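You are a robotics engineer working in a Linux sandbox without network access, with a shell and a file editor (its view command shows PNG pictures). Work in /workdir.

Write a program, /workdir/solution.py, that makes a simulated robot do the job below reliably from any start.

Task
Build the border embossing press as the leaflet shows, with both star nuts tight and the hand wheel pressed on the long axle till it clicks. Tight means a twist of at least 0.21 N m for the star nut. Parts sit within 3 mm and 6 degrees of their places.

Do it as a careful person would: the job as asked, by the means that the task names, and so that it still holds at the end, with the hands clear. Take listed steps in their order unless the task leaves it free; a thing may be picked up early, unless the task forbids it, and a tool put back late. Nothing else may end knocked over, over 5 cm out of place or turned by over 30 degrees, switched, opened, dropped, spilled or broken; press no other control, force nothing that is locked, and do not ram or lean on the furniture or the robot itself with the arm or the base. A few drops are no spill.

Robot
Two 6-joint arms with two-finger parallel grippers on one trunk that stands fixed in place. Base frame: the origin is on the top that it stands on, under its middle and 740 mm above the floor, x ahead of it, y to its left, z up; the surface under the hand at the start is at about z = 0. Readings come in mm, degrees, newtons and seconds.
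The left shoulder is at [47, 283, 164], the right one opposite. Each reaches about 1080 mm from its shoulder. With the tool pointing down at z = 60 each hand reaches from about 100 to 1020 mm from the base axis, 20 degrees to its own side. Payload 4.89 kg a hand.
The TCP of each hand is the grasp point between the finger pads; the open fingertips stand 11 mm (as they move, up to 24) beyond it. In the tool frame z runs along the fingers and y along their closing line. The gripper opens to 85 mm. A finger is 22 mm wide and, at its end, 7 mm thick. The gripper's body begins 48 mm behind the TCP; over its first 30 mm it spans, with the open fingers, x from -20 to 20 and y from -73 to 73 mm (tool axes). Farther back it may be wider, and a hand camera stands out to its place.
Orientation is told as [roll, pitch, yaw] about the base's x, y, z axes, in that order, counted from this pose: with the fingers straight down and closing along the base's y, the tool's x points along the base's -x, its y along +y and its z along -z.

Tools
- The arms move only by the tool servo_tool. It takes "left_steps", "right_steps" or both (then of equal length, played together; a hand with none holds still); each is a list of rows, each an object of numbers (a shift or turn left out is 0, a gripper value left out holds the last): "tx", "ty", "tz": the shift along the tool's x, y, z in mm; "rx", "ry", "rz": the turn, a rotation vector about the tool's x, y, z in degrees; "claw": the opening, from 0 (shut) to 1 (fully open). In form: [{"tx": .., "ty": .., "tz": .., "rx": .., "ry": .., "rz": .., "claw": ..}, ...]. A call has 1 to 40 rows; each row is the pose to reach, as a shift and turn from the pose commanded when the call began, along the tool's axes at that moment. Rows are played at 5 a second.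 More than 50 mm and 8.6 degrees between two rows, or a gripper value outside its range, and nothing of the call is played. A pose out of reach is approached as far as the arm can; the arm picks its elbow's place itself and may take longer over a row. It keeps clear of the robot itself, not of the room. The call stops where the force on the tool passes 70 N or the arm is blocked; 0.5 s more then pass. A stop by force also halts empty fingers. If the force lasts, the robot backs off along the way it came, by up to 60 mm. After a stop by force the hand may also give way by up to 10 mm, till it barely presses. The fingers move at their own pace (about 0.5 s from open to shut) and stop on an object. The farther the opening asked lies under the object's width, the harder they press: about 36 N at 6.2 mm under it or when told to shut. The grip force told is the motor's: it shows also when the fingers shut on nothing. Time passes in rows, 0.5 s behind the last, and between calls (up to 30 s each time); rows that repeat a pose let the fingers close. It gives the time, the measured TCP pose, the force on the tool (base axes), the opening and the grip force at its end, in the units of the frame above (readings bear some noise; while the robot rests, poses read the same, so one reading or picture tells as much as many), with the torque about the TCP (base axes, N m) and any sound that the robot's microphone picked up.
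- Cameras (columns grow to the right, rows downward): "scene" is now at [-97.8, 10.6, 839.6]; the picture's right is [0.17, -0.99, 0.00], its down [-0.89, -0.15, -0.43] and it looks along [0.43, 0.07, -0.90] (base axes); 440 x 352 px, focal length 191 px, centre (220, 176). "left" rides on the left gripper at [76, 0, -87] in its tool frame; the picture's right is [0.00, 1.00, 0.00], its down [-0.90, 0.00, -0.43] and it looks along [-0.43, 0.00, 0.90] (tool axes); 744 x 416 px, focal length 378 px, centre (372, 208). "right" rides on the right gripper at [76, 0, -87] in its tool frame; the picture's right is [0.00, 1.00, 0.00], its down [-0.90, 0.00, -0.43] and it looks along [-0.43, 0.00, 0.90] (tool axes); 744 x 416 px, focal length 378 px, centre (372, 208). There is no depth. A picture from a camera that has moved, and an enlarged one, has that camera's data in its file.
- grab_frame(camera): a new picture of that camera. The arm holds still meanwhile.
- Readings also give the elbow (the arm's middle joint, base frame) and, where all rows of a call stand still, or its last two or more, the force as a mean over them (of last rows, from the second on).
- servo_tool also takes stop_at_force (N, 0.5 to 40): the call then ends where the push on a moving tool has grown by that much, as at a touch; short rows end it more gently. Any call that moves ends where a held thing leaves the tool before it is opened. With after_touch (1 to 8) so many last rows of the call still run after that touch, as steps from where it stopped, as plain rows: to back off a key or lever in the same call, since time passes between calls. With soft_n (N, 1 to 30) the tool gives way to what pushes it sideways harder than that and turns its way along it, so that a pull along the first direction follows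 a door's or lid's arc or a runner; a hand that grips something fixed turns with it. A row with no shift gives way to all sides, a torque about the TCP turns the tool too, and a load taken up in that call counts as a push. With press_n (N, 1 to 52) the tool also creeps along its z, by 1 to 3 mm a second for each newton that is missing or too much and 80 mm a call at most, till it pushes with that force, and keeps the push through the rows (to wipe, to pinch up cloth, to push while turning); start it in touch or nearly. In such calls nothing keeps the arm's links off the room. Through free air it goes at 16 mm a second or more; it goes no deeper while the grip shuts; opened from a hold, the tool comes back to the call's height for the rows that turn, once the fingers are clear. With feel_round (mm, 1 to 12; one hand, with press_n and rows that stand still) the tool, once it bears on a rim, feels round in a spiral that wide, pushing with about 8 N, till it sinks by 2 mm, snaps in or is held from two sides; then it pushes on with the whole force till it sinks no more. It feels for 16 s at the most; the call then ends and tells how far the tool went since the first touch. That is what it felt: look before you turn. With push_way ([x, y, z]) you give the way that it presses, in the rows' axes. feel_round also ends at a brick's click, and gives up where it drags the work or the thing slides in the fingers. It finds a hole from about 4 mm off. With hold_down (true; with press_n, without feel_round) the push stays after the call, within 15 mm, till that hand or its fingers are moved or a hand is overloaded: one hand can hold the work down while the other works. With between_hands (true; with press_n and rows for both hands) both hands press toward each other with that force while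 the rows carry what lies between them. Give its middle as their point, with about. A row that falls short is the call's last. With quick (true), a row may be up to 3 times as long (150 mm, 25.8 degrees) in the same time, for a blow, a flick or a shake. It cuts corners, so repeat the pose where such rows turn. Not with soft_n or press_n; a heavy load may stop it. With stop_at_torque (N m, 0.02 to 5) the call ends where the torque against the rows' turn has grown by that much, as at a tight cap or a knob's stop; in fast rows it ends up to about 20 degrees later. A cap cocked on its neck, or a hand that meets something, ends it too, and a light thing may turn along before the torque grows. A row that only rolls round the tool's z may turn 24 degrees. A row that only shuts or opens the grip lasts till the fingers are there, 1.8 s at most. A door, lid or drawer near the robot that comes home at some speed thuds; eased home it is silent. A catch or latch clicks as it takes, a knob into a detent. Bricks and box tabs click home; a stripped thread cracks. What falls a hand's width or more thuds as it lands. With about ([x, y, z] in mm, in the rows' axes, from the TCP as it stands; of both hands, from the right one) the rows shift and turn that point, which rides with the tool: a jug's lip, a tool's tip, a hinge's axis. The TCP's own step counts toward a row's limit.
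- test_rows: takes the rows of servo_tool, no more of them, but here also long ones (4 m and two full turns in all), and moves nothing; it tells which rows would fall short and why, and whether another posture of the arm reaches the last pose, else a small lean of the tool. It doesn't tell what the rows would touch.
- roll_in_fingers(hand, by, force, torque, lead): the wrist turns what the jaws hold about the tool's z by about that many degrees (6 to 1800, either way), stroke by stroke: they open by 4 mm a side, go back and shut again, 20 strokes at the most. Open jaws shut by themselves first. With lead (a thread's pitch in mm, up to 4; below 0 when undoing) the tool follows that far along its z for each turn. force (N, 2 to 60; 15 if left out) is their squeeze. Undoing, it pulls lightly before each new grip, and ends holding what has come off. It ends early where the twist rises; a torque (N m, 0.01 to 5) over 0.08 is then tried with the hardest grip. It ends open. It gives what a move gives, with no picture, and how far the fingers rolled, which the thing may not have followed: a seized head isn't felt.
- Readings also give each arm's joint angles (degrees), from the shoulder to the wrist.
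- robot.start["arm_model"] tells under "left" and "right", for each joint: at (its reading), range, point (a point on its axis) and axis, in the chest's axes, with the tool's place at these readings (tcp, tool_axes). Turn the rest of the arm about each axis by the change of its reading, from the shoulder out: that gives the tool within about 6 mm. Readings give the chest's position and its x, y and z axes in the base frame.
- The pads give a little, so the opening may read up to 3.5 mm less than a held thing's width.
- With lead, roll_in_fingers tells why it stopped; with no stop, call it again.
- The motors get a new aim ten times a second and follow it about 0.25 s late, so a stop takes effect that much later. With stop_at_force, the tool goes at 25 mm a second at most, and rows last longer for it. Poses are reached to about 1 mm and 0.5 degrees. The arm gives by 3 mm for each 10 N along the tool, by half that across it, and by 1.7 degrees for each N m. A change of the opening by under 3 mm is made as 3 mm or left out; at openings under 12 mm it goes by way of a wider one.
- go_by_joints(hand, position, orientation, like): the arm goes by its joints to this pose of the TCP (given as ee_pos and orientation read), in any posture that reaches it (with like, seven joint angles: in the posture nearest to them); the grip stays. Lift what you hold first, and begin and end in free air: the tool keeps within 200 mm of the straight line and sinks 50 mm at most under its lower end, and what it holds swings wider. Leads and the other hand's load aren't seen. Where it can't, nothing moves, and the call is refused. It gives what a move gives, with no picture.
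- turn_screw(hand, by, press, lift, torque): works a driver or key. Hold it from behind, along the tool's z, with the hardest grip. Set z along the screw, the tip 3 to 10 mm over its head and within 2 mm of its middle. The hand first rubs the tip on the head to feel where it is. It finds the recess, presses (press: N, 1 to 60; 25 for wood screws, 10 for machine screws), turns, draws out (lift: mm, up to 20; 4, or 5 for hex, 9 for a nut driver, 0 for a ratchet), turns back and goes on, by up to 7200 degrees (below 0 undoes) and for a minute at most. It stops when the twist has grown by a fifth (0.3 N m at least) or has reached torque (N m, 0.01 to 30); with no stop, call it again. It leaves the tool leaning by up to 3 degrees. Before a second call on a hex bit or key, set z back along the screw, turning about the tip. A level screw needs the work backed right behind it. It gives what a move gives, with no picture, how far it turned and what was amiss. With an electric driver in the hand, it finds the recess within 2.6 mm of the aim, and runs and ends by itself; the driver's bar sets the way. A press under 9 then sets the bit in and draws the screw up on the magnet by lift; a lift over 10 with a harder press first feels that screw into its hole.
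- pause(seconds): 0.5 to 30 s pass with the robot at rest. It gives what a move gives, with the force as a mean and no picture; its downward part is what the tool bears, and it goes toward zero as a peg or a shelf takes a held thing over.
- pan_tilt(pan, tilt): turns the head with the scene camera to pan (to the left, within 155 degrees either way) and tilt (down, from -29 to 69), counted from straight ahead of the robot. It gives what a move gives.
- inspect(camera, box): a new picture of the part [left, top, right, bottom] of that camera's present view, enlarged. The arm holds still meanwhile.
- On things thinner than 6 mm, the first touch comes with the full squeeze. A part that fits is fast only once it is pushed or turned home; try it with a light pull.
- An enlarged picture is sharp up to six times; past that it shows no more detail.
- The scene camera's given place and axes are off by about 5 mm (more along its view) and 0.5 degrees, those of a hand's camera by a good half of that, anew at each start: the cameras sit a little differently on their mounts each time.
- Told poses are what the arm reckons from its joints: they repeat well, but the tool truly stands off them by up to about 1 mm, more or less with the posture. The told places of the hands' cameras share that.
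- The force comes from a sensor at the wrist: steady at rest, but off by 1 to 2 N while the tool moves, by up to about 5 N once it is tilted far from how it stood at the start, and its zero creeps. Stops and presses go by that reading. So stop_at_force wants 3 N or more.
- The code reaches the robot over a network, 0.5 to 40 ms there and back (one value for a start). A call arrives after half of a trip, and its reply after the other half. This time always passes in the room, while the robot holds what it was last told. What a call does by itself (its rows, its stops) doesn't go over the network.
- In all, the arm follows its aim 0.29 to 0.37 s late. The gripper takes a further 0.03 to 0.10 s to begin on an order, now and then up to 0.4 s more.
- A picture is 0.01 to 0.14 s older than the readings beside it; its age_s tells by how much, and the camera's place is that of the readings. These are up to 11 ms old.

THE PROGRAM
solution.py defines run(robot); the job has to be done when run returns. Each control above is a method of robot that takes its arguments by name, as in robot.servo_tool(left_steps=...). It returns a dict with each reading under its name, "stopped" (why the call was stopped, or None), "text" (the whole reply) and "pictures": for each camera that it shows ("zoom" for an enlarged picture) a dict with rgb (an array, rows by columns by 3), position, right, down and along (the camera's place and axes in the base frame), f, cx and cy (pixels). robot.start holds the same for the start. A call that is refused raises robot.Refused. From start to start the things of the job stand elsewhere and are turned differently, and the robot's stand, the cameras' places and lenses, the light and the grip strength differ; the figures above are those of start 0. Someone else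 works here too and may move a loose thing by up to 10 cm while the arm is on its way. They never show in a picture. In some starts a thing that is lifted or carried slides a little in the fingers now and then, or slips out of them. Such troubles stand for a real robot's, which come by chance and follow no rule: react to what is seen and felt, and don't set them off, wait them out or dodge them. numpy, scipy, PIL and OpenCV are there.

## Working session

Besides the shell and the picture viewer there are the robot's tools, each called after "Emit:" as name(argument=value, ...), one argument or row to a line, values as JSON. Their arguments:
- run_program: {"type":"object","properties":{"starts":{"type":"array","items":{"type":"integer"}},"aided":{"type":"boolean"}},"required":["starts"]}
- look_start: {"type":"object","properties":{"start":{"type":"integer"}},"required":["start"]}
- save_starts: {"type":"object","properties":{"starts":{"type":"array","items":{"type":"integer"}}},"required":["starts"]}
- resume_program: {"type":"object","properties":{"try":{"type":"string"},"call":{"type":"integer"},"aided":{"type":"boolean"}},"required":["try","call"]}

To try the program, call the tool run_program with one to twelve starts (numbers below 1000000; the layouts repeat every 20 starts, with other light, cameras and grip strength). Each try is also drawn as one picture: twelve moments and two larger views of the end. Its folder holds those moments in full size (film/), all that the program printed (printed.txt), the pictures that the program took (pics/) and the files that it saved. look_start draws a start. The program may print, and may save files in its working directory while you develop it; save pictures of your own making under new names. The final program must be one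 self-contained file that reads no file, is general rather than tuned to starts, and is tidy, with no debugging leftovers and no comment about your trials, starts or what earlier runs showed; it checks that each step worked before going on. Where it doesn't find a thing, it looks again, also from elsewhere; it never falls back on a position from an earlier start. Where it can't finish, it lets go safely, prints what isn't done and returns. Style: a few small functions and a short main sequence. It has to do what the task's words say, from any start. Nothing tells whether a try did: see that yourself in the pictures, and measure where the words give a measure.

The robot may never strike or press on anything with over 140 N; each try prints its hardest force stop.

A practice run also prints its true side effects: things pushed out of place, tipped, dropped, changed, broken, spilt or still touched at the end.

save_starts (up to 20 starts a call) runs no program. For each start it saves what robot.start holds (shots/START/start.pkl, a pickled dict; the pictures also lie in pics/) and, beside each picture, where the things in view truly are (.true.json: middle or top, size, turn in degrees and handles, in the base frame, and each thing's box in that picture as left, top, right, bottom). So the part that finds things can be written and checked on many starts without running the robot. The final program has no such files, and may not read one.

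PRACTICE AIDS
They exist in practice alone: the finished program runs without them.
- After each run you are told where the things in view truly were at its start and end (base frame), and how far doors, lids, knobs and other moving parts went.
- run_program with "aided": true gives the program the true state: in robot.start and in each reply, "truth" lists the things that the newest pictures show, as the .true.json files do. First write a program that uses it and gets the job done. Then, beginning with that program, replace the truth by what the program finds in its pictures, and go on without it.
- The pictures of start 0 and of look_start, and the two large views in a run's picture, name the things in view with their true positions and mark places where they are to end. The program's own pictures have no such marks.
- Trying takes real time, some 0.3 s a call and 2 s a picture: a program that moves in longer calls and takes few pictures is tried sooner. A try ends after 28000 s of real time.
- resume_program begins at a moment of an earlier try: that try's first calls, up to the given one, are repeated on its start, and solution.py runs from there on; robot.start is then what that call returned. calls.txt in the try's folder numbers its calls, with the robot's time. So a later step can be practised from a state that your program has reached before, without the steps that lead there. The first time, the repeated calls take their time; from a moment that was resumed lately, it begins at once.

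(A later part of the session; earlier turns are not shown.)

```bash
cd /workdir && cat src/40_arm.py src/60_plan.py
```

```text
# ---------------------------------------------------------------- the arms

TOOL_DOWN = np.diag([-1.0, 1, -1])
CAMERA = pose((76, 0, -87), np.column_stack([Y, turn(-25.5 * Y) @ -X, turn(-25.5 * Y) @ Z]))
FULL_GAP = 85
LAG = np.repeat((0.9, 0.45), 3)  # how far the tool may rest from its commanded pose
MAST = np.array([-100, 0])
# The arm's heading, its last joint's angle, points on its wrist, and how far it is from its limits.
Posture = collections.namedtuple("Posture", "heading twist wrist slack")


def fingertip(gap):
    """How far the fingertips stand beyond the TCP."""
    return np.interp(gap, (0, 21, 35, 51, 68, 85), (24, 23.3, 22, 19.5, 15.8, 11))


def hand_pieces(gap):
    tip, pieces = fingertip(gap), []
    for j in both(1):
        y = j * (gap / 2 + np.array([0, 7, 14, 31]))
        pieces += [box(both(11), y[:2], (tip - 37.5, tip)), box(both(8), y[1:3], (tip - 40, tip - 6))]
        pieces.append(np.vstack([box(both(15), y[[0, 2]], [tip - 38]), box(both(15), y[[0, 3]], [tip - 47]),
                                 box(both(18), (7 * j, 70 * j), (-95, -68))]))
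    return pieces + [box(both(16), both(20), (-95, -49)), cylinder(39, -142 * Z, -97 * Z, 12),
                     box((-54, -30), both(17), (-120, -85)), box((66, 97), both(13), (-117, -84))]


@functools.cache
def hand_shape(gap):
    return Solid(hand_pieces(gap), step=5)


@functools.cache
def finger_shape(gap):
    """The fingers as the hand's camera sees them, with a margin."""
    return Solid([piece + 0.8 * np.sign(piece - piece.mean(axis=0)) for piece in hand_pieces(gap)[:6]])


def tool_axes(pointing, yaw):
    return swing(-Z, pointing) @ turn(yaw * Z) @ TOOL_DOWN


class Arm:
    """One arm with its gripper and camera."""

    def __init__(self, robot, side):
        self.robot, self.side = robot, side
        self.foot = np.add(robot.start["arm_model"][side]["point"][0], robot.start["chest position"])
        self.sign = np.sign(self.foot[1])
        self.mount = np.eye(4)  # how the camera truly sits, relative to where it is told to be
        self.blue = np.zeros(3)  # the board's colour in this camera
        self.held, self.hold = None, None  # the part in the fingers, and the tool's pose in that part's axes
        self.aim = None  # the pose last commanded, which rows count from
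        self.sounds = ""
        self.read(robot.start)

    def read(self, reply):
        angles = reply[self.side + "_orientation"]
        self.pose = pose(reply[self.side + "_ee_pos"],
                         Rotation.from_euler("xyz", angles, degrees=True).as_matrix() @ TOOL_DOWN)
        lag = np.zeros(6) if self.aim is None else difference(self.pose, self.aim)
        self.aim = nudged(self.pose, lag.clip(-LAG, LAG) * (abs(lag) < 3 * LAG))
        self.gap = reply[self.side + "_finger_gap"]
        self.force = np.array(reply[self.side + "_force"])
        self.stopped = reply["stopped"]
        self.sounds += str(reply.get("heard", ""))
        if self.held and self.gap < 5:
            raise Trouble(f"the {self.held.kind.name} has slipped out of the fingers")

    def posture(self, tool):
        """How the arm stands for a pose of the tool."""
        pointing = tool[:3, 2]
        wrist = tool[:3, 3] - 242 * pointing
        dx, dy = (wrist - self.foot)[:2]
        heading = np.arctan2(dy, dx) + self.sign * np.arcsin(min(1, 134 / np.hypot(dx, dy)))
        ahead, left = np.array([[np.cos(heading), np.sin(heading), 0], [-np.sin(heading), np.cos(heading), 0]])
        outward, aside = unit(np.cross(pointing, left)), self.sign * left
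        twist = np.degrees(np.arctan2(np.cross(outward, tool[:3, 0]) @ pointing, -outward @ tool[:3, 0]))
        knee, shoulder = wrist - 100 * outward, self.foot - 137 * aside
        span = np.linalg.norm(knee - shoulder)
        lean = (np.arctan2((knee - shoulder) @ ahead, (knee - shoulder)[2])
                - np.arccos(min(1, (425 ** 2 + span ** 2 - 392 ** 2) / (2 * 425 * span))))
        elbow = shoulder + 425 * (np.sin(lean) * ahead + np.cos(lean) * Z)
        hand = apply(tool, hand_shape(FULL_GAP).corners)
        points = np.array([wrist + 70 * pointing, wrist, wrist - 25 * pointing, wrist + 20 * outward, knee,
                           knee + 65 * aside, knee + 130 * aside])
        slack = min(span - 158, 790 - span, 166 - abs(twist), np.linalg.norm(elbow[:2] - MAST) - 150,
                    from_line(hand, shoulder, elbow) - 95, from_line(hand, self.foot, self.foot * (1, 1, 0)) - 115,
                    from_line(hand, elbow + 130 * aside, knee + 126 * aside) - 88,
                    np.linalg.norm((np.vstack([hand, points]) - self.foot * (1, -1, 1))[:, :2], axis=1).min() - 240)
        return Posture(np.degrees(heading), twist, points, slack)

    def yaw(self, tool):
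        """The tool's yaw, counted so that it doesn't jump within the last joint's range."""
        flat = swing(tool[:3, 2], -Z) @ tool[:3, :3] @ TOOL_DOWN
        rough = sum(self.posture(tool)[:2])
        return rough + (np.degrees(np.arctan2(flat[1, 0], flat[0, 0])) - rough + 180) % 360 - 180

    def line(self, start, end, step=40):
        """Poses along the straight way between two poses, close enough together to be rows."""
        yaws = self.yaw(start), self.yaw(end)
        shift = end[:3, 3] - start[:3, 3]
        count = int(max(np.linalg.norm(shift) / step, np.hypot(angle(start[:3, 2], end[:3, 2]) * 1.3,
                                                               yaws[1] - yaws[0]) / 7) - 1e-6) + 1
        return [pose(start[:3, 3] + t * shift, tool_axes((1 - t) * start[:3, 2] + t * end[:3, 2],
                                                         (1 - t) * yaws[0] + t * yaws[1]))
                for t in np.arange(1, count + 1) / count]

    def rows(self, poses, gap=None):
        rows, twist = [], np.zeros(3)
        for step in (inv(self.aim) @ tool for tool in poses):
            short = turn_vector(step[:3, :3])
            twist = min((short, short - 360 * unit(short)), key=lambda way: np.linalg.norm(way - twist))
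            rows.append(dict(zip(("tx", "ty", "tz", "rx", "ry", "rz"), np.r_[step[:3, 3], twist].tolist())))
            if gap is not None:
                rows[-1]["claw"] = float(np.clip(gap / FULL_GAP, 0, 1))
        return {self.side + "_steps": rows}

    def play(self, poses, gap=None, **options):
        """Moves through the poses; tells whether it got to the end without a stop."""
        for i in range(0, len(poses), 40):
            reply = self.robot.servo_tool(**self.rows(poses[i:i + 40], gap), **options)
            self.aim = poses[i:i + 40][-1]
            self.read(reply)
            if self.stopped:
                return False
        return True

    def move(self, tool, gap=None, step=40, **options):
        return self.play(self.line(self.aim, tool, step) + [tool], gap, **options)

    def shift(self, by, step=40, **options):
        return self.move(shifted(self.aim, by), step=step, **options)

    def grip(self, gap):
        self.play([self.aim], gap)

    def roll(self, by, **options):
        """Turns what is between the fingers about the tool's axis; tells how far."""
        reply = self.robot.roll_in_fingers(hand=self.side, by=by, **options)
        self.aim = None
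        self.read(reply)
        return abs(reply["fingers rolled"])

    def feel(self):
        self.read(self.robot.pause(seconds=0.5))

    def part_pose(self):
        return self.pose @ inv(self.hold)

    def settle(self, tool, point=0 * Z, slack=0.55):
        """Takes out what is left of the way to a pose, at a point in the tool's axes; tells whether it is there.

        The arm moves in steps of a millimetre, so the corrections are whole millimetres too.
        """
        for _ in range(3):
            error = np.r_[apply(tool, point) - apply(self.pose, point), difference(self.pose, tool)[3:]]
            if np.all(abs(error) < slack * np.repeat((1, 0.6), 3)):
                break
            twist = error[3:] * (abs(error[3:]) > 0.6 * slack)
            shift = error[:3] - np.cross(np.radians(twist), self.pose[:3, :3] @ point)
            if not self.move(nudged(self.aim, np.r_[shift.round(), twist]), step=10, stop_at_force=15):
                return False
        return abs(difference(self.pose, tool)).max() < 4

    def reaches(self, poses):
        keep = np.unique(np.linspace(len(poses) - 1, 0, min(len(poses), 30)).round().astype(int))
        return "fall short" not in self.robot.test_rows(**self.rows([poses[i] for i in keep]))["text"]

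    def view(self, middle=None, half=None):
        """A picture from the hand's camera; enlarged to about half mm around a point if one is given."""
        if middle is None:
            reply, name = self.robot.grab_frame(camera=self.side), self.side
        else:
            reply, name = self.robot.inspect(camera=self.side, box=self.region(middle, half)), "zoom"
        return View(reply["pictures"][name], self.mount, [(finger_shape(round(self.gap)), self.pose)], self.blue)

    def region(self, middle, half):
        whole = self.robot.start["pictures"][self.side]
        size = np.array(whole["rgb"].shape[1::-1])
        local = apply(inv(self.pose @ CAMERA @ self.mount), middle)
        scale = whole["f"] / max(local[2], 1)
        extent = size / 2 * np.clip(scale * half / (size[1] / 2), 1 / 6, 1)
        pixel = np.clip(scale * local[:2] + (whole["cx"], whole["cy"]), extent, size - extent)
        return [int(v) for v in np.r_[pixel - extent, pixel + extent].round()]


def eye_of(tool):
    return (tool @ CAMERA)[:3, 3]


def looking(target, distance, slant, yaw):
    """The tool pose whose camera faces the target from that distance, so many degrees off the vertical."""
    rotation = turn(yaw * Z) @ turn((25.5 - slant) * Y) @ TOOL_DOWN
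    return pose(target - rotation @ (CAMERA[:3, 3] + distance * CAMERA[:3, 2]), rotation)


# ---------------------------------------------------------------- planning grasps and routes

# hold is the tool's pose in the part's axes; tool is where the part is taken, goal where it is to go.
Grasp = collections.namedtuple("Grasp", "hold width cost")
Plan = collections.namedtuple("Plan", "arm grasp tool goal opening", defaults=[None, None])
APPROACH = 50


def distance(solid, place, obstacles, enough=12):
    """The least distance of a placed solid from the table and the obstacles, up to enough."""
    corners = apply(place, solid.corners)
    least = min(enough, corners[:, 2].min())
    low, high = corners.min(axis=0) - enough, corners.max(axis=0) + enough
    for other, where in obstacles:
        theirs = apply(where, other.corners)
        if np.all(theirs.min(axis=0) < high) and np.all(theirs.max(axis=0) > low):
            between = inv(where) @ place
            least = min(least, other.nearest(apply(between, solid.edges()[0]), least),
                        solid.nearest(apply(inv(between), other.edges()[0]), least))
    return least


def lies_on(upper, lower):
    """Whether lifting one part would lift another."""
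    def apart(height):
        return distance(lower.kind.solid, shifted(lower.pose, height * Z), [(upper.kind.solid, upper.pose)])

    return min(apart(height) for height in (5, 10, 20)) < min(apart(0), 0) - 1.5


def room(arm, tool, gap, obstacles, enough=12):
    """How far the hand and wrist keep from everything; negative where the arm can't take that pose."""
    _, _, wrist, slack = arm.posture(tool)
    if slack < 0:
        return slack
    least = min([wrist[:, 2].min()] + [solid.clearance(apply(inv(place), wrist)).min() for solid, place in obstacles
                                       if solid.radius > 100]) - 55
    return least if least < 0 else distance(hand_shape(round(gap)), tool, obstacles, min(least, enough))


def space_at(arm, tool, gap, obstacles, load):
    """How far the hand and its load, given as (solid, pose in the tool's axes), keep from everything."""
    hand = room(arm, tool, gap, obstacles)
    return min(hand, distance(load[0], tool @ load[1], obstacles)) if load and hand > 0 else hand


def detours(arm, start, end):
    """Sorts of ways between two poses, the most direct first; each sort has its stops for rising heights."""
    def lifted(tool, height):
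        return shifted(tool, max(0, height - tool[2, 3]) * Z)

    def outward(tool):
        away = (tool[:3, 3] - arm.foot) * (1, 1, 0)
        return shifted(tool, max(0, 330 - np.linalg.norm(away)) * unit(unit(away) + 0.3 * X))

    hub = pose((420, (start[1, 3] + end[1, 3]) / 2, 0), tool_axes(-Z, (arm.yaw(start) + arm.yaw(end)) / 2))
    for between, heights in itertools.product(([start, end], [outward(start), outward(end)], [start, hub, end],
                                               [outward(start), hub, outward(end)]),
                                              ((0, 80, 120, 170, 220), (290, 360))):
        yield [[start, between[0]] + [lifted(tool, height) for tool in between] + [between[-1], end] for height in heights]


def clear_ways(arm, start, end, space):
    """Lists of poses from start to end along which the space never gets tighter than it was, or than a margin."""
    def clear(legs, margin):
        best = space(start)
        for tool in (tool for leg in legs for tool in arm.line(*leg, 15)):
            here = space(tool)
            if here < min(best, margin) - 1:
                return False
            best = max(best, here)
        return True

    seen = set()
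    for margin, sort in itertools.product((12, 3), detours(arm, start, end)) if space(end) > 0 else ():
        for stops in sort:
            legs = [(a, b) for a, b in zip(stops, stops[1:]) if abs(difference(a, b)).max() > 0.01]
            if np.array(legs).tobytes() in seen:
                break
            if clear(legs, min(margin, space(end))):
                seen.add(np.array(legs).tobytes())
                yield [tool for leg in legs for tool in arm.line(*leg) + [leg[1]]] or [end]
                break


def route(arm, end, gap, obstacles, onward=()):
    """Poses that lead the hand and its load clear of everything to a pose, or None.

    The poses in onward have to be in reach from there.
    """
    load = arm.held and (arm.held.kind.solid, inv(arm.hold))
    ways = clear_ways(arm, arm.aim, end, lambda tool: space_at(arm, tool, gap, obstacles, load))
    return next((poses for poses in itertools.islice(ways, 4) if arm.reaches(poses + list(onward))), None)


@functools.cache
def contacts(kind, index):
    """Points of the two faces that the pads touch in one of a part's grips."""
    line, middle, width = kind.grips[index]
    plane = np.mgrid[-34:34:0.7, -34:34:0.7].reshape(2, -1).T @ swing(Z, line).T[:2] + middle
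    faces = [plane + side * (width / 2 - 0.5) * line for side in both(1)]
    return [face[kind.solid.clearance(face) < 0] for face in faces]


@functools.cache
def grasps(kind, index, lean):
    """Ways to take a part in one of its grips, with the tool turned by lean about the closing line."""
    line, middle, width = kind.grips[index]
    pointing = turn(lean * line) @ (X if abs(line[2]) > 0.5 else -Z)
    across, found = np.cross(line, pointing), []
    for depth, aside in itertools.product(range(-8, 13, 2), (0, -4, 4, -8, 8)):
        tip = middle + depth * pointing + aside * across
        covered = min(np.sum((abs((face - tip) @ across) < 10) & (abs((face - tip) @ pointing + 14) < 13))
                      for face in contacts(kind, index))
        found.append((covered, tip, abs(aside)))
    most, result = max(covered for covered, _, _ in found), []
    for (covered, tip, aside), side in itertools.product(found, both(1)):
        hold = pose(tip - fingertip(width) * pointing, np.column_stack([side * across, side * line, pointing]))
        if covered > 0.3 * most:
            result.append(Grasp(hold, width, 20 * (1 - covered / most) + 0.5 * aside + 3 * index))
    return result


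def cheapest(options, rate):
    """Yields options, given as (cost, option), by rising cost.

    rate(option) is called only as needed; it gives a further cost and the completed option, or None.
    """
    queue = [(cost, i, option, False) for i, (cost, option) in enumerate(options)]
    heapq.heapify(queue)
    while queue:
        cost, i, option, rated = heapq.heappop(queue)
        if rated:
            yield option
        elif rating := rate(option):
            heapq.heappush(queue, (cost + rating[0], i, rating[1], True))


def awkwardness(arm, tool):
    """A cost for a leaning tool, a cramped arm and a reach across to the other side."""
    posture = arm.posture(tool)
    return (angle(tool[:3, 2], -Z) ** 2 / 150 + abs(posture.twist) / 60 + max(0, 40 - posture.slack) / 4
            + max(0, 10 - posture.slack) + max(0, -arm.sign * tool[1, 3]) / 15)


def tightness(space):
    return 3 * max(0, 3.5 - space) ** 2


def backed(tool, by):
    return shifted(tool, -by * tool[:3, 2])


def rate_pick(plan, kind, obstacles):
    """The cost of how closely the hand passes things as it takes a part, and the plan with its opening."""
    arm, (hold, width, _), aloft = plan.arm, plan.grasp, pose(500 * Z)
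    shut = min(room(arm, shifted(plan.tool, up * Z), width, obstacles, 4) for up in (0, APPROACH))
    if shut > 1 and distance(hand_shape(round(width + 5)), aloft @ hold, [(kind.solid, aloft)]) > 1.5:
        for spare in (16, 9):
            space = min(room(arm, backed(plan.tool, by), width + spare, obstacles, shut) for by in (0, 15, APPROACH))
            if space > 1:
                return tightness(space) + (16 - spare) / 2, plan._replace(opening=width + spare)
    return None


def room_to_release(arm, tool, width, obstacles):
    return min(room(arm, backed(tool, by), width + spare, obstacles, 4) for by, spare in ((0, 0), (0, 8), (30, 8)))


def picks(arms, thing, indices, leans):
    """All the ways of both arms to take a part that aren't far out of the question, as (cost, plan)."""
    kind = thing.kind
    for alike, index, lean in itertools.product(kind.alike, indices, leans):
        place = thing.pose @ alike
        for grasp in grasps(kind, index, lean):
            tool = place @ grasp.hold
            if tool[2, 2] < -0.4 and abs(tool[2, 1]) < 0.6:
                failures = sum(abs(tool[:3, 1] @ old[:3, 1]) > 0.9 and tool[:3, 2] @ old[:3, 2] > 0.98
                               and np.linalg.norm(tool[:3, 3] - old[:3, 3]) < 30 for old in thing.tried)
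                yield from ((grasp.cost + 12 * failures, Plan(arm, grasp, tool)) for arm in arms)


def fitting_plans(arms, bench, thing, seat):
    """Plans that take a part from where it lies straight to its seat, the best first."""
    kind, obstacles = thing.kind, bench.obstacles(thing)
    goals = [bench.frame @ pose(seat.middle, spin) for spin in (turns(Z, 8) if kind is NUT else [np.eye(3)])]

    def rate(plan):
        arm, (hold, width, _) = plan.arm, plan.grasp
        goal = min(goals, key=lambda goal: awkwardness(arm, goal @ hold))
        pick = rate_pick(plan._replace(goal=goal), kind, obstacles)
        if pick and (space := room_to_release(arm, goal @ hold, width, obstacles)) > 1:
            return pick[0] + tightness(space) + awkwardness(arm, plan.tool) + awkwardness(arm, goal @ hold), pick[1]
        return None

    return cheapest([(cost + rough_cost(plan), plan) for cost, plan in picks(arms, thing, [0], seat.leans)
                     if kind is not NUT or abs(plan.grasp.hold[1, 3]) < 1], rate)


def rough_cost(plan):
    return (angle(plan.tool[:3, 2], -Z) ** 2 + angle(plan.grasp.hold[:3, 2], -Z) ** 2) / 150


def resting_place(arm, bench, kind, grasp, up, obstacles):
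    """A pose on a free part of the board where this grasp can set a part down with that side up, or None."""
    level = swing(up, Z)
    height = BOARD_TOP - (kind.solid.corners @ level.T)[:, 2].min()
    goals = [pose((*spot, height), turn(yaw * Z) @ level) for spot in bench.free_spots(arm, kind)
             for yaw in range(0, 360, 30)]
    for goal in sorted(goals, key=lambda goal: awkwardness(arm, goal @ grasp.hold))[:16]:
        if room_to_release(arm, goal @ grasp.hold, grasp.width, obstacles) > 1.5:
            return goal
    return None


def staging_plans(arms, bench, thing):
    """Plans that set a part down on the board, upright or at least more so, the best first."""
    kind, obstacles = thing.kind, bench.obstacles(thing)
    tipped = min(angle((thing.pose @ alike)[:3, 2], Z) for alike in kind.alike)
    ups = [Z] + [a[:3, :3] @ up for up in resting_ups(kind) for a in kind.alike if angle(up, Z) < tipped - 45]

    def rate(option):
        plan, up = option
        pick = rate_pick(plan, kind, obstacles)
        if pick and (goal := resting_place(plan.arm, bench, kind, plan.grasp, up, obstacles)) is not None:
            space = room_to_release(plan.arm, goal @ plan.grasp.hold, plan.grasp.width, obstacles)
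            return pick[0] + tightness(space) + awkwardness(plan.arm, plan.tool), pick[1]._replace(goal=goal)
        return None

    return cheapest([(cost + (angle(plan.tool[:3, 2], -Z) ** 2 + lean ** 2) / 150 + angle(up, Z), (plan, up))
                     for cost, plan in picks(arms, thing, range(len(kind.grips)), range(0, 360, 15)) for up in ups
                     if (lean := angle(plan.grasp.hold[:3, 2], -up)) < 65], rate)
```

```bash
cd /workdir && cat src/50_bench.py src/70_shop.py
```

```text
# ---------------------------------------------------------------- finding things on the bench

CELL = 2
GRID = np.mgrid[40:820:CELL, -800:950:CELL].transpose(1, 2, 0).astype(float)
NEEDED = {BRASS: 2, RUBBER: 1, WHITE: 2, PATTERN: 1, BLACK: 2, TRAY: 2, PLATE: 1, NUT: 2, WHEEL: 1}
ARM_FOOT = Solid([cylinder(80, -164 * Z, 0 * Z, 12)])


def hues(view):
    """Warmth, greenness and brightness of each pixel, relative to the board's colour for that camera."""
    red, green, blue = cv2.split(cv2.GaussianBlur(np.log(view.rgb.astype(np.float32) + 8), (0, 0), 1))
    return np.dstack([red - blue, green - (red + blue) / 2, (red + green + blue) / 3]) - view.blue


def board_colour(views):
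    pixels = np.vstack([(hues(view) + view.blue)[::4, ::4].reshape(-1, 3) for view in views])
    return np.median(pixels[pixels[:, 0] < np.percentile(pixels[:, 0], 3) + 0.25], axis=0)


def colour_masks(hue, wood=1.05):
    """Which pixels have which colour; neutral ones must be less warm than the wood beside them."""
    warm, green, bright = np.moveaxis(hue, -1, 0)
    pink, yellow = green < -0.25, (green > 0.13) & (warm > wood + 0.1) | (green > 0.2)
    neutral = (warm > 0.25) & (warm < wood - 0.17) & ~pink & ~yellow
    return {"blue": warm < 0.22, "pink": pink, "yellow": yellow, "neutral": neutral,
            "pale": neutral & (bright > -0.45), "dark": neutral & (bright < 0.15)}


def colour_share(views, kind, place, others=()):
    """How much of a part's outline has its colour, and how much of it is in sight."""
    hits = seen = 0
    for view in views:
        inside = view.outline([(kind.solid, place)]) & ~view.outline(view.hand + list(others))
        hits += colour_masks(hues(view)[inside])[kind.colour].sum()
        seen += inside.sum()
    return hits / max(seen, 1), seen


def largest_region(mask):
    mask = cv2.morphologyEx(mask.astype(np.uint8), cv2.MORPH_OPEN, np.ones((3, 3), np.uint8))
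    count, labels, stats, _ = cv2.connectedComponentsWithStats(cv2.dilate(mask, np.ones((7, 7), np.uint8)))
    if count < 2:
        raise Trouble("the bench doesn't look as expected")
    return GRID[(labels == 1 + np.argmax(stats[1:, cv2.CC_STAT_AREA])) & (mask > 0)]


def colour_map(views, level, known=(), board=None):
    """For each colour, the cells of a level plane that show it in most views."""
    points = np.dstack([GRID, np.full(GRID.shape[:2], level)])
    votes, seen = collections.defaultdict(float), 0
    for view in views:
        pixels = view.project(points)
        hidden = view.outline(view.hand + list(known), grow=3).astype(np.float32)
        shown = view.shows(points) & (sample(hidden, pixels) < 0.5)
        hue = sample(hues(view).astype(np.float32), pixels)
        wooden = (shown & (hue[..., 0] > 0.75) & (hue[..., 0] < 1.3) & (abs(hue[..., 1]) < 0.13)).astype(np.float32)
        wood = (cv2.blur(hue[..., 0] * wooden, (61, 61)) + 0.009) / (cv2.blur(wooden, (61, 61)) + 0.01)
        if board is not None:
            wood[np.all(abs(apply(inv(board), points)[..., :2]) < (150, 375), axis=-1)] = 1.0
        for colour, mask in colour_masks(hue, wood).items():
            votes[colour] += mask & shown
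        seen = seen + shown
    return {colour: vote > 0.6 * seen for colour, vote in votes.items()}


def spots(mask):
    """The middles and radii of the blobs in a map; a long or lumpy blob gives several."""
    mask = cv2.morphologyEx(mask.astype(np.uint8), cv2.MORPH_OPEN, np.ones((2, 2), np.uint8))
    depth = cv2.distanceTransform(cv2.morphologyEx(mask, cv2.MORPH_CLOSE, np.ones((5, 5), np.uint8)), cv2.DIST_L2, 5)
    depth = cv2.GaussianBlur(depth, (0, 0), 1) * CELL
    left, found = depth.copy(), []
    while left.max() > 4.5:
        peak = np.unravel_index(np.argmax(left), left.shape)
        radius, away = depth[peak], np.linalg.norm(GRID - GRID[peak], axis=-1)
        labels = cv2.connectedComponents(((depth > 0.7 * radius) & (away < 3 * radius)).astype(np.uint8))[1]
        ridge = labels == labels[peak]
        if depth[ridge].max() < 1.15 * radius:
            found.append((GRID[ridge].mean(axis=0), radius))
        left[ridge | (away < radius + 6)] = 0
    return found


def hole_in_sight(views, place):
    """Evidence that the wheel has its hole on the side that this pose says: dark in the middle of that face only."""
    evidence = 0
    for view, side in itertools.product(views, both(1)):
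        middle, ring = (apply(place, circle(radius, side * 10.7 * Y, Y)) for radius in (2, 11))
        facing = side * place[:3, 1] @ unit(view.eye - middle[0])
        if facing > 0.15 and view.shows(ring).all():
            inner, outer = (np.median(sample(view.tones(0), view.project(points)[None])[..., 0]) for points in (middle, ring))
            evidence += side * facing * (outer - inner - 0.2)
    return evidence


class Thing:
    """A part whose place is known."""

    def __init__(self, kind, place):
        self.kind, self.pose = kind, place
        self.built_in = False
        self.tried = []  # the tool poses at which it was gone for


Match = collections.namedtuple("Match", "quality kind pose")
Sighting = collections.namedtuple("Sighting", "middle kinds match")
NO_MATCH = Match(0, None, None)


class Bench:
    """What is known of the board, the frame, the leaflet and the parts."""

    def __init__(self, views, arms):
        self.bare = colour_map(views, BOARD_TOP)["blue"]
        middle, size, yaw = cv2.minAreaRect(largest_region(self.bare).astype(np.float32))
        if abs(min(size) - 330) > 25 or abs(max(size) - 780) > 25:
            raise Trouble("the board is not wholly in sight")
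        self.board = pose((*middle, BOARD_TOP), turn(((yaw + 45) % 90 - 45) * Z))
        self.borders = [(BORDER, pose(side * max(side * middle[1] + 760, 660) * Y, turn((90 - 90 * side) * Z)))
                        for side in both(1)]
        self.fixed = [(ARM_FOOT, pose(arm.foot)) for arm in arms] + [(LEAFLET, self.find_leaflet(views))]
        self.frame, self.things = self.find_frame(views), []

    def on_board(self, margin):
        return np.all(abs(apply(inv(self.board), np.dstack([GRID, GRID[..., :1]]))[..., :2])
                      < np.add((165, 390), margin), axis=-1)

    def find_leaflet(self, views):
        behind = (GRID[..., 0] > self.board[0, 3]) & ~self.on_board(4) & self.on_board((110, 0))
        paper = largest_region(colour_map(views, 0)["pale"] & behind)
        ys = np.unique(paper[:, 1])
        foot = np.array([paper[paper[:, 1] == y, 0].min() for y in ys])
        slope, offset = least_squares(lambda c: c[0] * ys + c[1] - foot, (0, np.median(foot)), loss="cauchy").x
        ends = np.percentile(ys[abs(slope * ys + offset - foot) < 6], (1, 99))
        axes = turn(-np.degrees(np.arctan(slope)) * Z)
        return pose((slope * ends.mean() + offset, ends.mean(), 0) + 94 * axes[:, 0], axes)

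    def find_frame(self, views):
        maps = colour_map(views, BOARD_TOP + TRIANGLE[0, 2], board=self.board)
        middle, radius = max(spots(maps["neutral"] & self.on_board(0)), key=lambda spot: spot[1], default=(None, 0))
        if radius < 40:
            raise Trouble("the frame is not in sight")
        middle = np.array([*middle, BOARD_TOP])
        near = sorted(views, key=lambda view: np.linalg.norm(view.eye - middle))[:3]
        place = search(near, Kind("frame", "pale", FRAME, HALF_TURN, []), middle,
                       [turn(yaw * Z) for yaw in range(-90, 90, 5)])
        return max((place, place @ pose(rotation=turn(180 * Z))), key=lambda p: np.sum(
            np.linalg.norm(GRID[maps["pink"]] - apply(p, TRIANGLE.mean(axis=0))[:2], axis=1) < 15))

    def press(self):
        """The frame and what is built into it, as (solid, pose)."""
        return [(FRAME, self.frame)] + [(t.kind.solid, t.pose) for t in self.things if t.built_in]

    def solids(self, but=None):
        return self.press() + [(t.kind.solid, t.pose) for t in self.loose() if t is not but]

    def obstacles(self, but=None):
        return [(BOARD, self.board)] + self.borders + self.fixed + self.solids(but)

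    def loose(self, kind=None):
        return [thing for thing in self.things if kind in (None, thing.kind) and not thing.built_in]

    def neighbours(self, thing, within):
        """The other loose parts close to one, the nearest first."""
        apart = {other: distance(thing.kind.solid, shifted(thing.pose, 100 * Z),
                                 [(other.kind.solid, shifted(other.pose, 100 * Z))], within)
                 for other in self.loose() if other is not thing}
        return sorted((other for other in apart if apart[other] < within), key=apart.get)

    def missing(self):
        return [kind for kind in NEEDED if sum(thing.kind is kind for thing in self.things) < NEEDED[kind]]

    def free_spots(self, arm, kind):
        """A few places with bare board all round, within easy reach of the arm."""
        free = cv2.morphologyEx(self.bare.astype(np.uint8), cv2.MORPH_CLOSE, np.ones((3, 3), np.uint8))
        for solid, place in self.solids(arm.held):
            corners = (apply(place, solid.corners)[:, 1::-1] - GRID[0, 0, ::-1]) / CELL
            cv2.fillConvexPoly(free, cv2.convexHull(corners.round().astype(np.int32)), 0)
        space = cv2.distanceTransform(free, cv2.DIST_L2, 5) * CELL - kind.solid.radius
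        worth = np.minimum(space, 45) - 0.08 * np.linalg.norm(GRID - (390, arm.sign * 200), axis=-1)
        worth[(space < -0.2 * kind.solid.radius) | (np.linalg.norm(GRID - arm.foot[:2], axis=-1) < 250)] = -np.inf
        found = []
        while len(found) < 4 and worth.max() > -np.inf:
            found.append(GRID[np.unravel_index(np.argmax(worth), worth.shape)])
            worth[np.linalg.norm(GRID - found[-1], axis=-1) < 50] = -np.inf
        return found

    def clear_views(self, views, point, radius, but=None):
        """The views that show the surroundings of a point best."""
        points = point + np.vstack([circle(radius, sides=12), circle(radius / 2, sides=6)])
        rated = [(view.shows(points).mean() - hidden_share(points, view.eye, view.hand + self.solids(but) + self.fixed),
                  view.scale(point) * unit(point - view.eye)[2] ** 2, view) for view in views]
        return [view for share, _, view in sorted(rated, key=lambda r: -r[0] * r[1]) if share > 0.45][:3]

    def identify(self, views, kinds, middle, known=None, leanings=(False, True)):
        """The best match among the kinds near a point, where a known part may have been seen before."""
        near = [(s, p) for s, p in self.solids(known) if np.linalg.norm(p[:3, 3] - middle) < s.radius + 130]
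        if not views:
            return NO_MATCH
        matches = [self.rate(views, known.kind, refine(views, known.kind.solid, known.pose, near), near) if known
                   else NO_MATCH]
        for leaning in leanings:
            if not leaning or max(match.quality for match in matches) < 0.75:
                matches += [self.rate(views, kind, search(views, kind, middle, attitudes(kind, leaning), near), near)
                            for kind in kinds]
        return max(matches, key=lambda match: match.quality)

    def rate(self, views, kind, place, others):
        """How well a part fits there; it has to show its colour too, and not sink into the board or the press."""
        if kind is WHEEL and hole_in_sight(views, place) < 0:
            place = place @ pose(rotation=turn(180 * Z))
        share, length = agreement(views, kind.solid, place, others)
        quality = share * min(1, length / (3 * kind.solid.radius * len(views))) ** 0.5
        possible = (quality > 0.4 and place[2, 3] < 190 and colour_share(views, kind, place, others)[0] > 0.3
                    and distance(kind.solid, place, [(BOARD, self.board)] + self.press()) > -4.5)
        return Match(quality, kind, place) if possible else NO_MATCH

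    def forget_gone(self, views):
        """Forgets the loose parts that the views show to be no longer in their places."""
        for thing in self.loose():
            shown = self.clear_views(views, thing.pose[:3, 3], 15, thing)
            share, seen = colour_share(shown, thing.kind, thing.pose, self.solids(thing))
            if seen > 150 and share < 0.3:
                note("gone", thing.kind.name, thing.pose[:3, 3], share, seen)
                self.things.remove(thing)

    def sightings(self, views, margin):
        """The unexplained blobs of colour that could be missing parts, the best matches first."""
        maps, found = colour_map(views, 20, self.solids() + self.fixed, self.board), []
        for colour in ("pink", "yellow", "neutral"):
            for xy, radius in spots(maps[colour] & self.on_board(margin) & (GRID[..., 0] > 80)):
                around, middle = np.linalg.norm(GRID - xy, axis=-1) < 7, np.array([*xy, 20])
                kinds = [kind for kind in self.missing()
                         if radius < 1.2 * kind.solid.radius and maps[kind.colour][around].mean() > 0.25]
                if kinds:
                    match = self.identify(self.clear_views(views, middle, radius + 8), kinds, middle)
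                    found.append(Sighting(middle if match is NO_MATCH else match.pose[:3, 3], kinds, match))
        return sorted(found, key=lambda s: np.linalg.norm(s.middle - self.board[:3, 3]) / 1e4 - s.match.quality)

    def adopt(self, match, least):
        """Adds a missing part if its match is that good and its place isn't taken; tells whether it did."""
        if match.quality < least or match.kind not in self.missing():
            return False
        core = apply(match.pose, 0.5 * match.kind.solid.corners)
        if any(solid.clearance(apply(inv(place), core)).min() < 0 for solid, place in self.solids()[1:]):
            return False
        self.things.append(Thing(match.kind, match.pose))
        note("found", match.kind.name, match.quality, match.pose[:3, 3], turn_vector(match.pose[:3, :3]).round())
        return True

    def search_press(self, views, kind, near):
        """Looks for a part at all the places on and beside the press where it could lie, from a point outward."""
        step = 12 + 0.4 * kind.solid.radius
        points = apply(self.frame, np.mgrid[-105:106:step, -105:106:step, 10:140:step].reshape(3, -1).T)
        above = np.min([solid.clearance(apply(inv(place), points))
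                        for solid, place in [(BOARD, self.board)] + self.press()], axis=0)
        points = sorted(points[(above > -2) & (above < step + 5)], key=lambda p: np.linalg.norm((p - near)[:2]))
        masks = {view: cv2.blur(colour_masks(hues(view))[kind.colour].astype(np.float32), (25, 25)) for view in views}
        for leaning, point in itertools.product((False, True), points):
            shown = self.clear_views(views, point, 12)
            if len(shown) > 1 and all(sample(masks[view], view.project(point)[None, None]) > 0.15 for view in shown):
                if self.adopt(self.identify(shown, [kind], point, leanings=[leaning]), 0.62):
                    return


# ---------------------------------------------------------------- getting about and looking

class Workshop:
    """Both arms at the bench."""

    def __init__(self, robot):
        self.arms = [Arm(robot, "left"), Arm(robot, "right")]
        self.bench = None

    def other(self, arm):
        return self.arms[arm is self.arms[0]]

    def nearer(self, point):
        return min(self.arms, key=lambda arm: np.linalg.norm(arm.foot - point))

    def obstacles(self, but=None):
        return self.bench.obstacles(but) if self.bench else []

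    def try_going(self, arm, tool, gap=None, onward=()):
        """Takes the hand and what it holds to a pose by a clear route; tells whether it got there."""
        poses = route(arm, tool, max(arm.gap, gap or 0), self.obstacles(arm.held), onward)
        return bool(poses) and arm.play(poses, gap) and arm.settle(tool, slack=2)

    def go(self, arm, tool):
        if not self.try_going(arm, tool):
            raise Trouble(f"the {arm.side} hand has no clear way to {tool[:3, 3].round()}")

    def go_to_any(self, arm, tools):
        """Takes an empty hand to the first of the poses that has plenty of room; tells whether there is one."""
        return any(room(arm, tool, FULL_GAP, self.obstacles(), 25) >= 25 and self.try_going(arm, tool, FULL_GAP)
                   for tool in tools)

    def park(self, arm):
        rests = [pose((x, arm.sign * y, z), TOOL_DOWN) for x, y, z in ((400, 500, 340), (380, 440, 400))]
        if all(abs(difference(arm.pose, rest)).max() > 10 for rest in rests) and not self.go_to_any(arm, rests):
            raise Trouble(f"the {arm.side} hand can't get out of the way")

    def overview(self, points, height=440, yaw=0):
        """Wide views from above of the points, each by the nearer arm."""
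        views = []
        for arm in self.arms:
            for point in (np.array(point, float) for point in points if self.nearer(point) is arm):
                self.park(self.other(arm))
                if self.go_to_any(arm, [looking(point, height, slant, yaw + more)
                                        for slant in (0, 15) for more in (0, 90 * arm.sign, -90 * arm.sign)]):
                    views.append(arm.view())
                    views[-1].arm = arm
        return views

    def close_views(self, middle, half, but=None, count=2, distance=290):
        """Enlarged views of a point, from different sides."""
        points, blinds, views = middle + circle(half / 4, sides=6), self.bench.solids(but) + self.bench.fixed, []
        for arm in (self.nearer(middle), self.other(self.nearer(middle))):
            tools = [(awkwardness(arm, tool) + abs(slant - 30) / 5 + 20 * hidden_share(points, eye_of(tool), blinds), tool)
                     for slant, yaw in itertools.product((25, 40, 10), range(-150, 181, 30))
                     for tool in [looking(middle, distance, slant, yaw)]]
            while len(views) < count:
                self.park(self.other(arm))
                if not self.go_to_any(arm, [tool for _, tool in sorted(tools, key=lambda option: option[0]) if all(
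                        angle(eye_of(tool) - middle, view.eye - middle) > 38 for view in views)]):
                    break
                views.append(arm.view(middle, half))
        return views

    def find_bench(self):
        """Finds the board, the leaflet and the frame in wide views, and returns those."""
        views = []
        for x, ys, yaw in ((370, (420, 170), 0), (300, (300, 60), 0), (430, (360, 110), 20)):
            views += self.overview([(x, side * y, 0) for side in both(1) for y in ys], 470, yaw)
            for arm in {view.arm for view in views}:
                arm.blue[:] = board_colour([view for view in views if view.arm is arm])
            try:
                self.bench = Bench(views, self.arms)
                return views
            except Trouble as trouble:
                print(f"Looking again: {trouble}.")
        raise Trouble("the board with the frame and the leaflet wasn't found")

    def calibrate(self):
        """Finds how each hand's camera sits on its mount, and the frame's exact pose."""
        middle, frames = self.bench.frame[:3, 3] + 50 * Z, []
        for arm in self.arms:
            self.park(self.other(arm))
            views = [arm.view(middle, 110) for slant, yaw in ((35, 75), (0, 0), (40, 0), (35, -75))
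                     if self.go_to_any(arm, [looking(middle, 330, slant, yaw * part) for part in (1, 0.7)])]
            if len(views) < 2:
                raise Trouble(f"the {arm.side} hand can't look at the frame")
            arm.mount[:], frame = calibrate(views, self.bench.frame)
            frames.append(frame)
            note("mount", arm.side, len(views), difference(np.eye(4), arm.mount), "frame", difference(np.eye(4), frame))
        self.bench.frame = nudged(frames[0], difference(*frames) / 2)

    def survey(self):
        views = self.find_bench()
        self.calibrate()
        self.collect(views + self.overview(self.board_points(), 400))
        self.find_missing()

    def board_points(self, spread=1.0):
        return apply(self.bench.board, [(spread * 75 * (-1) ** i - 20, spread * y, 0)
                                        for i, y in enumerate(np.linspace(-330, 330, 6))])

    def collect(self, views, margin=120):
        """Adds the missing parts that wide views show, after a closer look where they leave doubt."""
        bench = self.bench
        dump(views)
        bench.forget_gone(views)
        sightings = bench.sightings(views, margin)
        while sum(bench.adopt(sighting.match, 0.66) for sighting in sightings) and bench.missing():
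            sightings = bench.sightings(views, margin)
        for middle, kinds, match in sightings[:8]:
            kinds = [kind for kind in kinds if kind in bench.missing()]
            if kinds:
                note("doubt", middle, [k.name for k in kinds], match.quality)
                views = self.close_views(middle, max(kind.solid.radius for kind in kinds) + 35)
                bench.adopt(bench.identify(views, kinds, middle), 0.58)

    def search_around(self, near):
        self.collect(self.overview([(*near[:2] + by, 0) for by in circle(70, sides=3)[:, :2]], 400), 300)

    def search_press(self, near):
        views = self.close_views(self.bench.frame[:3, 3] + 50 * Z, 130, count=5, distance=330)
        dump(views)
        for kind in self.bench.missing():
            self.bench.search_press(views, kind, near)

    def find_missing(self, near=None):
        """Looks for parts that aren't accounted for: around a point, then ever more widely."""
        middle = self.bench.frame[:3, 3]
        searches = [lambda: self.collect(self.overview(self.board_points(), 440, 25), 200),
                    lambda: self.search_press(middle if near is None else near),
                    lambda: self.collect(self.overview(self.board_points(1.6), 470, -25), 500)]
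        if near is not None:
            if np.linalg.norm((near - middle)[:2]) < 130:
                searches.insert(0, searches.pop(1))
            searches.insert(0, lambda: self.search_around(near))
        for one in searches:
            if self.bench.missing():
                note("missing", [k.name for k in self.bench.missing()])
                one()

    def examine(self, thing):
        """Looks closely at a loose part, updates its pose and its neighbours', and returns the views."""
        bench = self.bench
        views = self.close_views(thing.pose[:3, 3], thing.kind.solid.radius + 35, thing)
        for one in bench.neighbours(thing, 30) + [thing]:
            shown = [view for view in views if view.shows(one.pose[:3, 3], 30)]
            match = bench.identify(shown, [one.kind], one.pose[:3, 3], one) if len(shown) == len(views) else NO_MATCH
            note("examined", one.kind.name, len(shown), match.quality, match.quality and difference(one.pose, match.pose)[:3])
            if match.quality > 0.55:
                one.pose = match.pose
        keep(views, [(thing.kind.solid, thing.pose)], bench.solids(thing))
        if match.quality <= 0.55:
            self.lose(thing, thing.pose[:3, 3])
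            raise Trouble(f"the {thing.kind.name} was not where it had been")
        return views

    def lose(self, thing, near):
        self.bench.things.remove(thing)
        self.find_missing(near)
```

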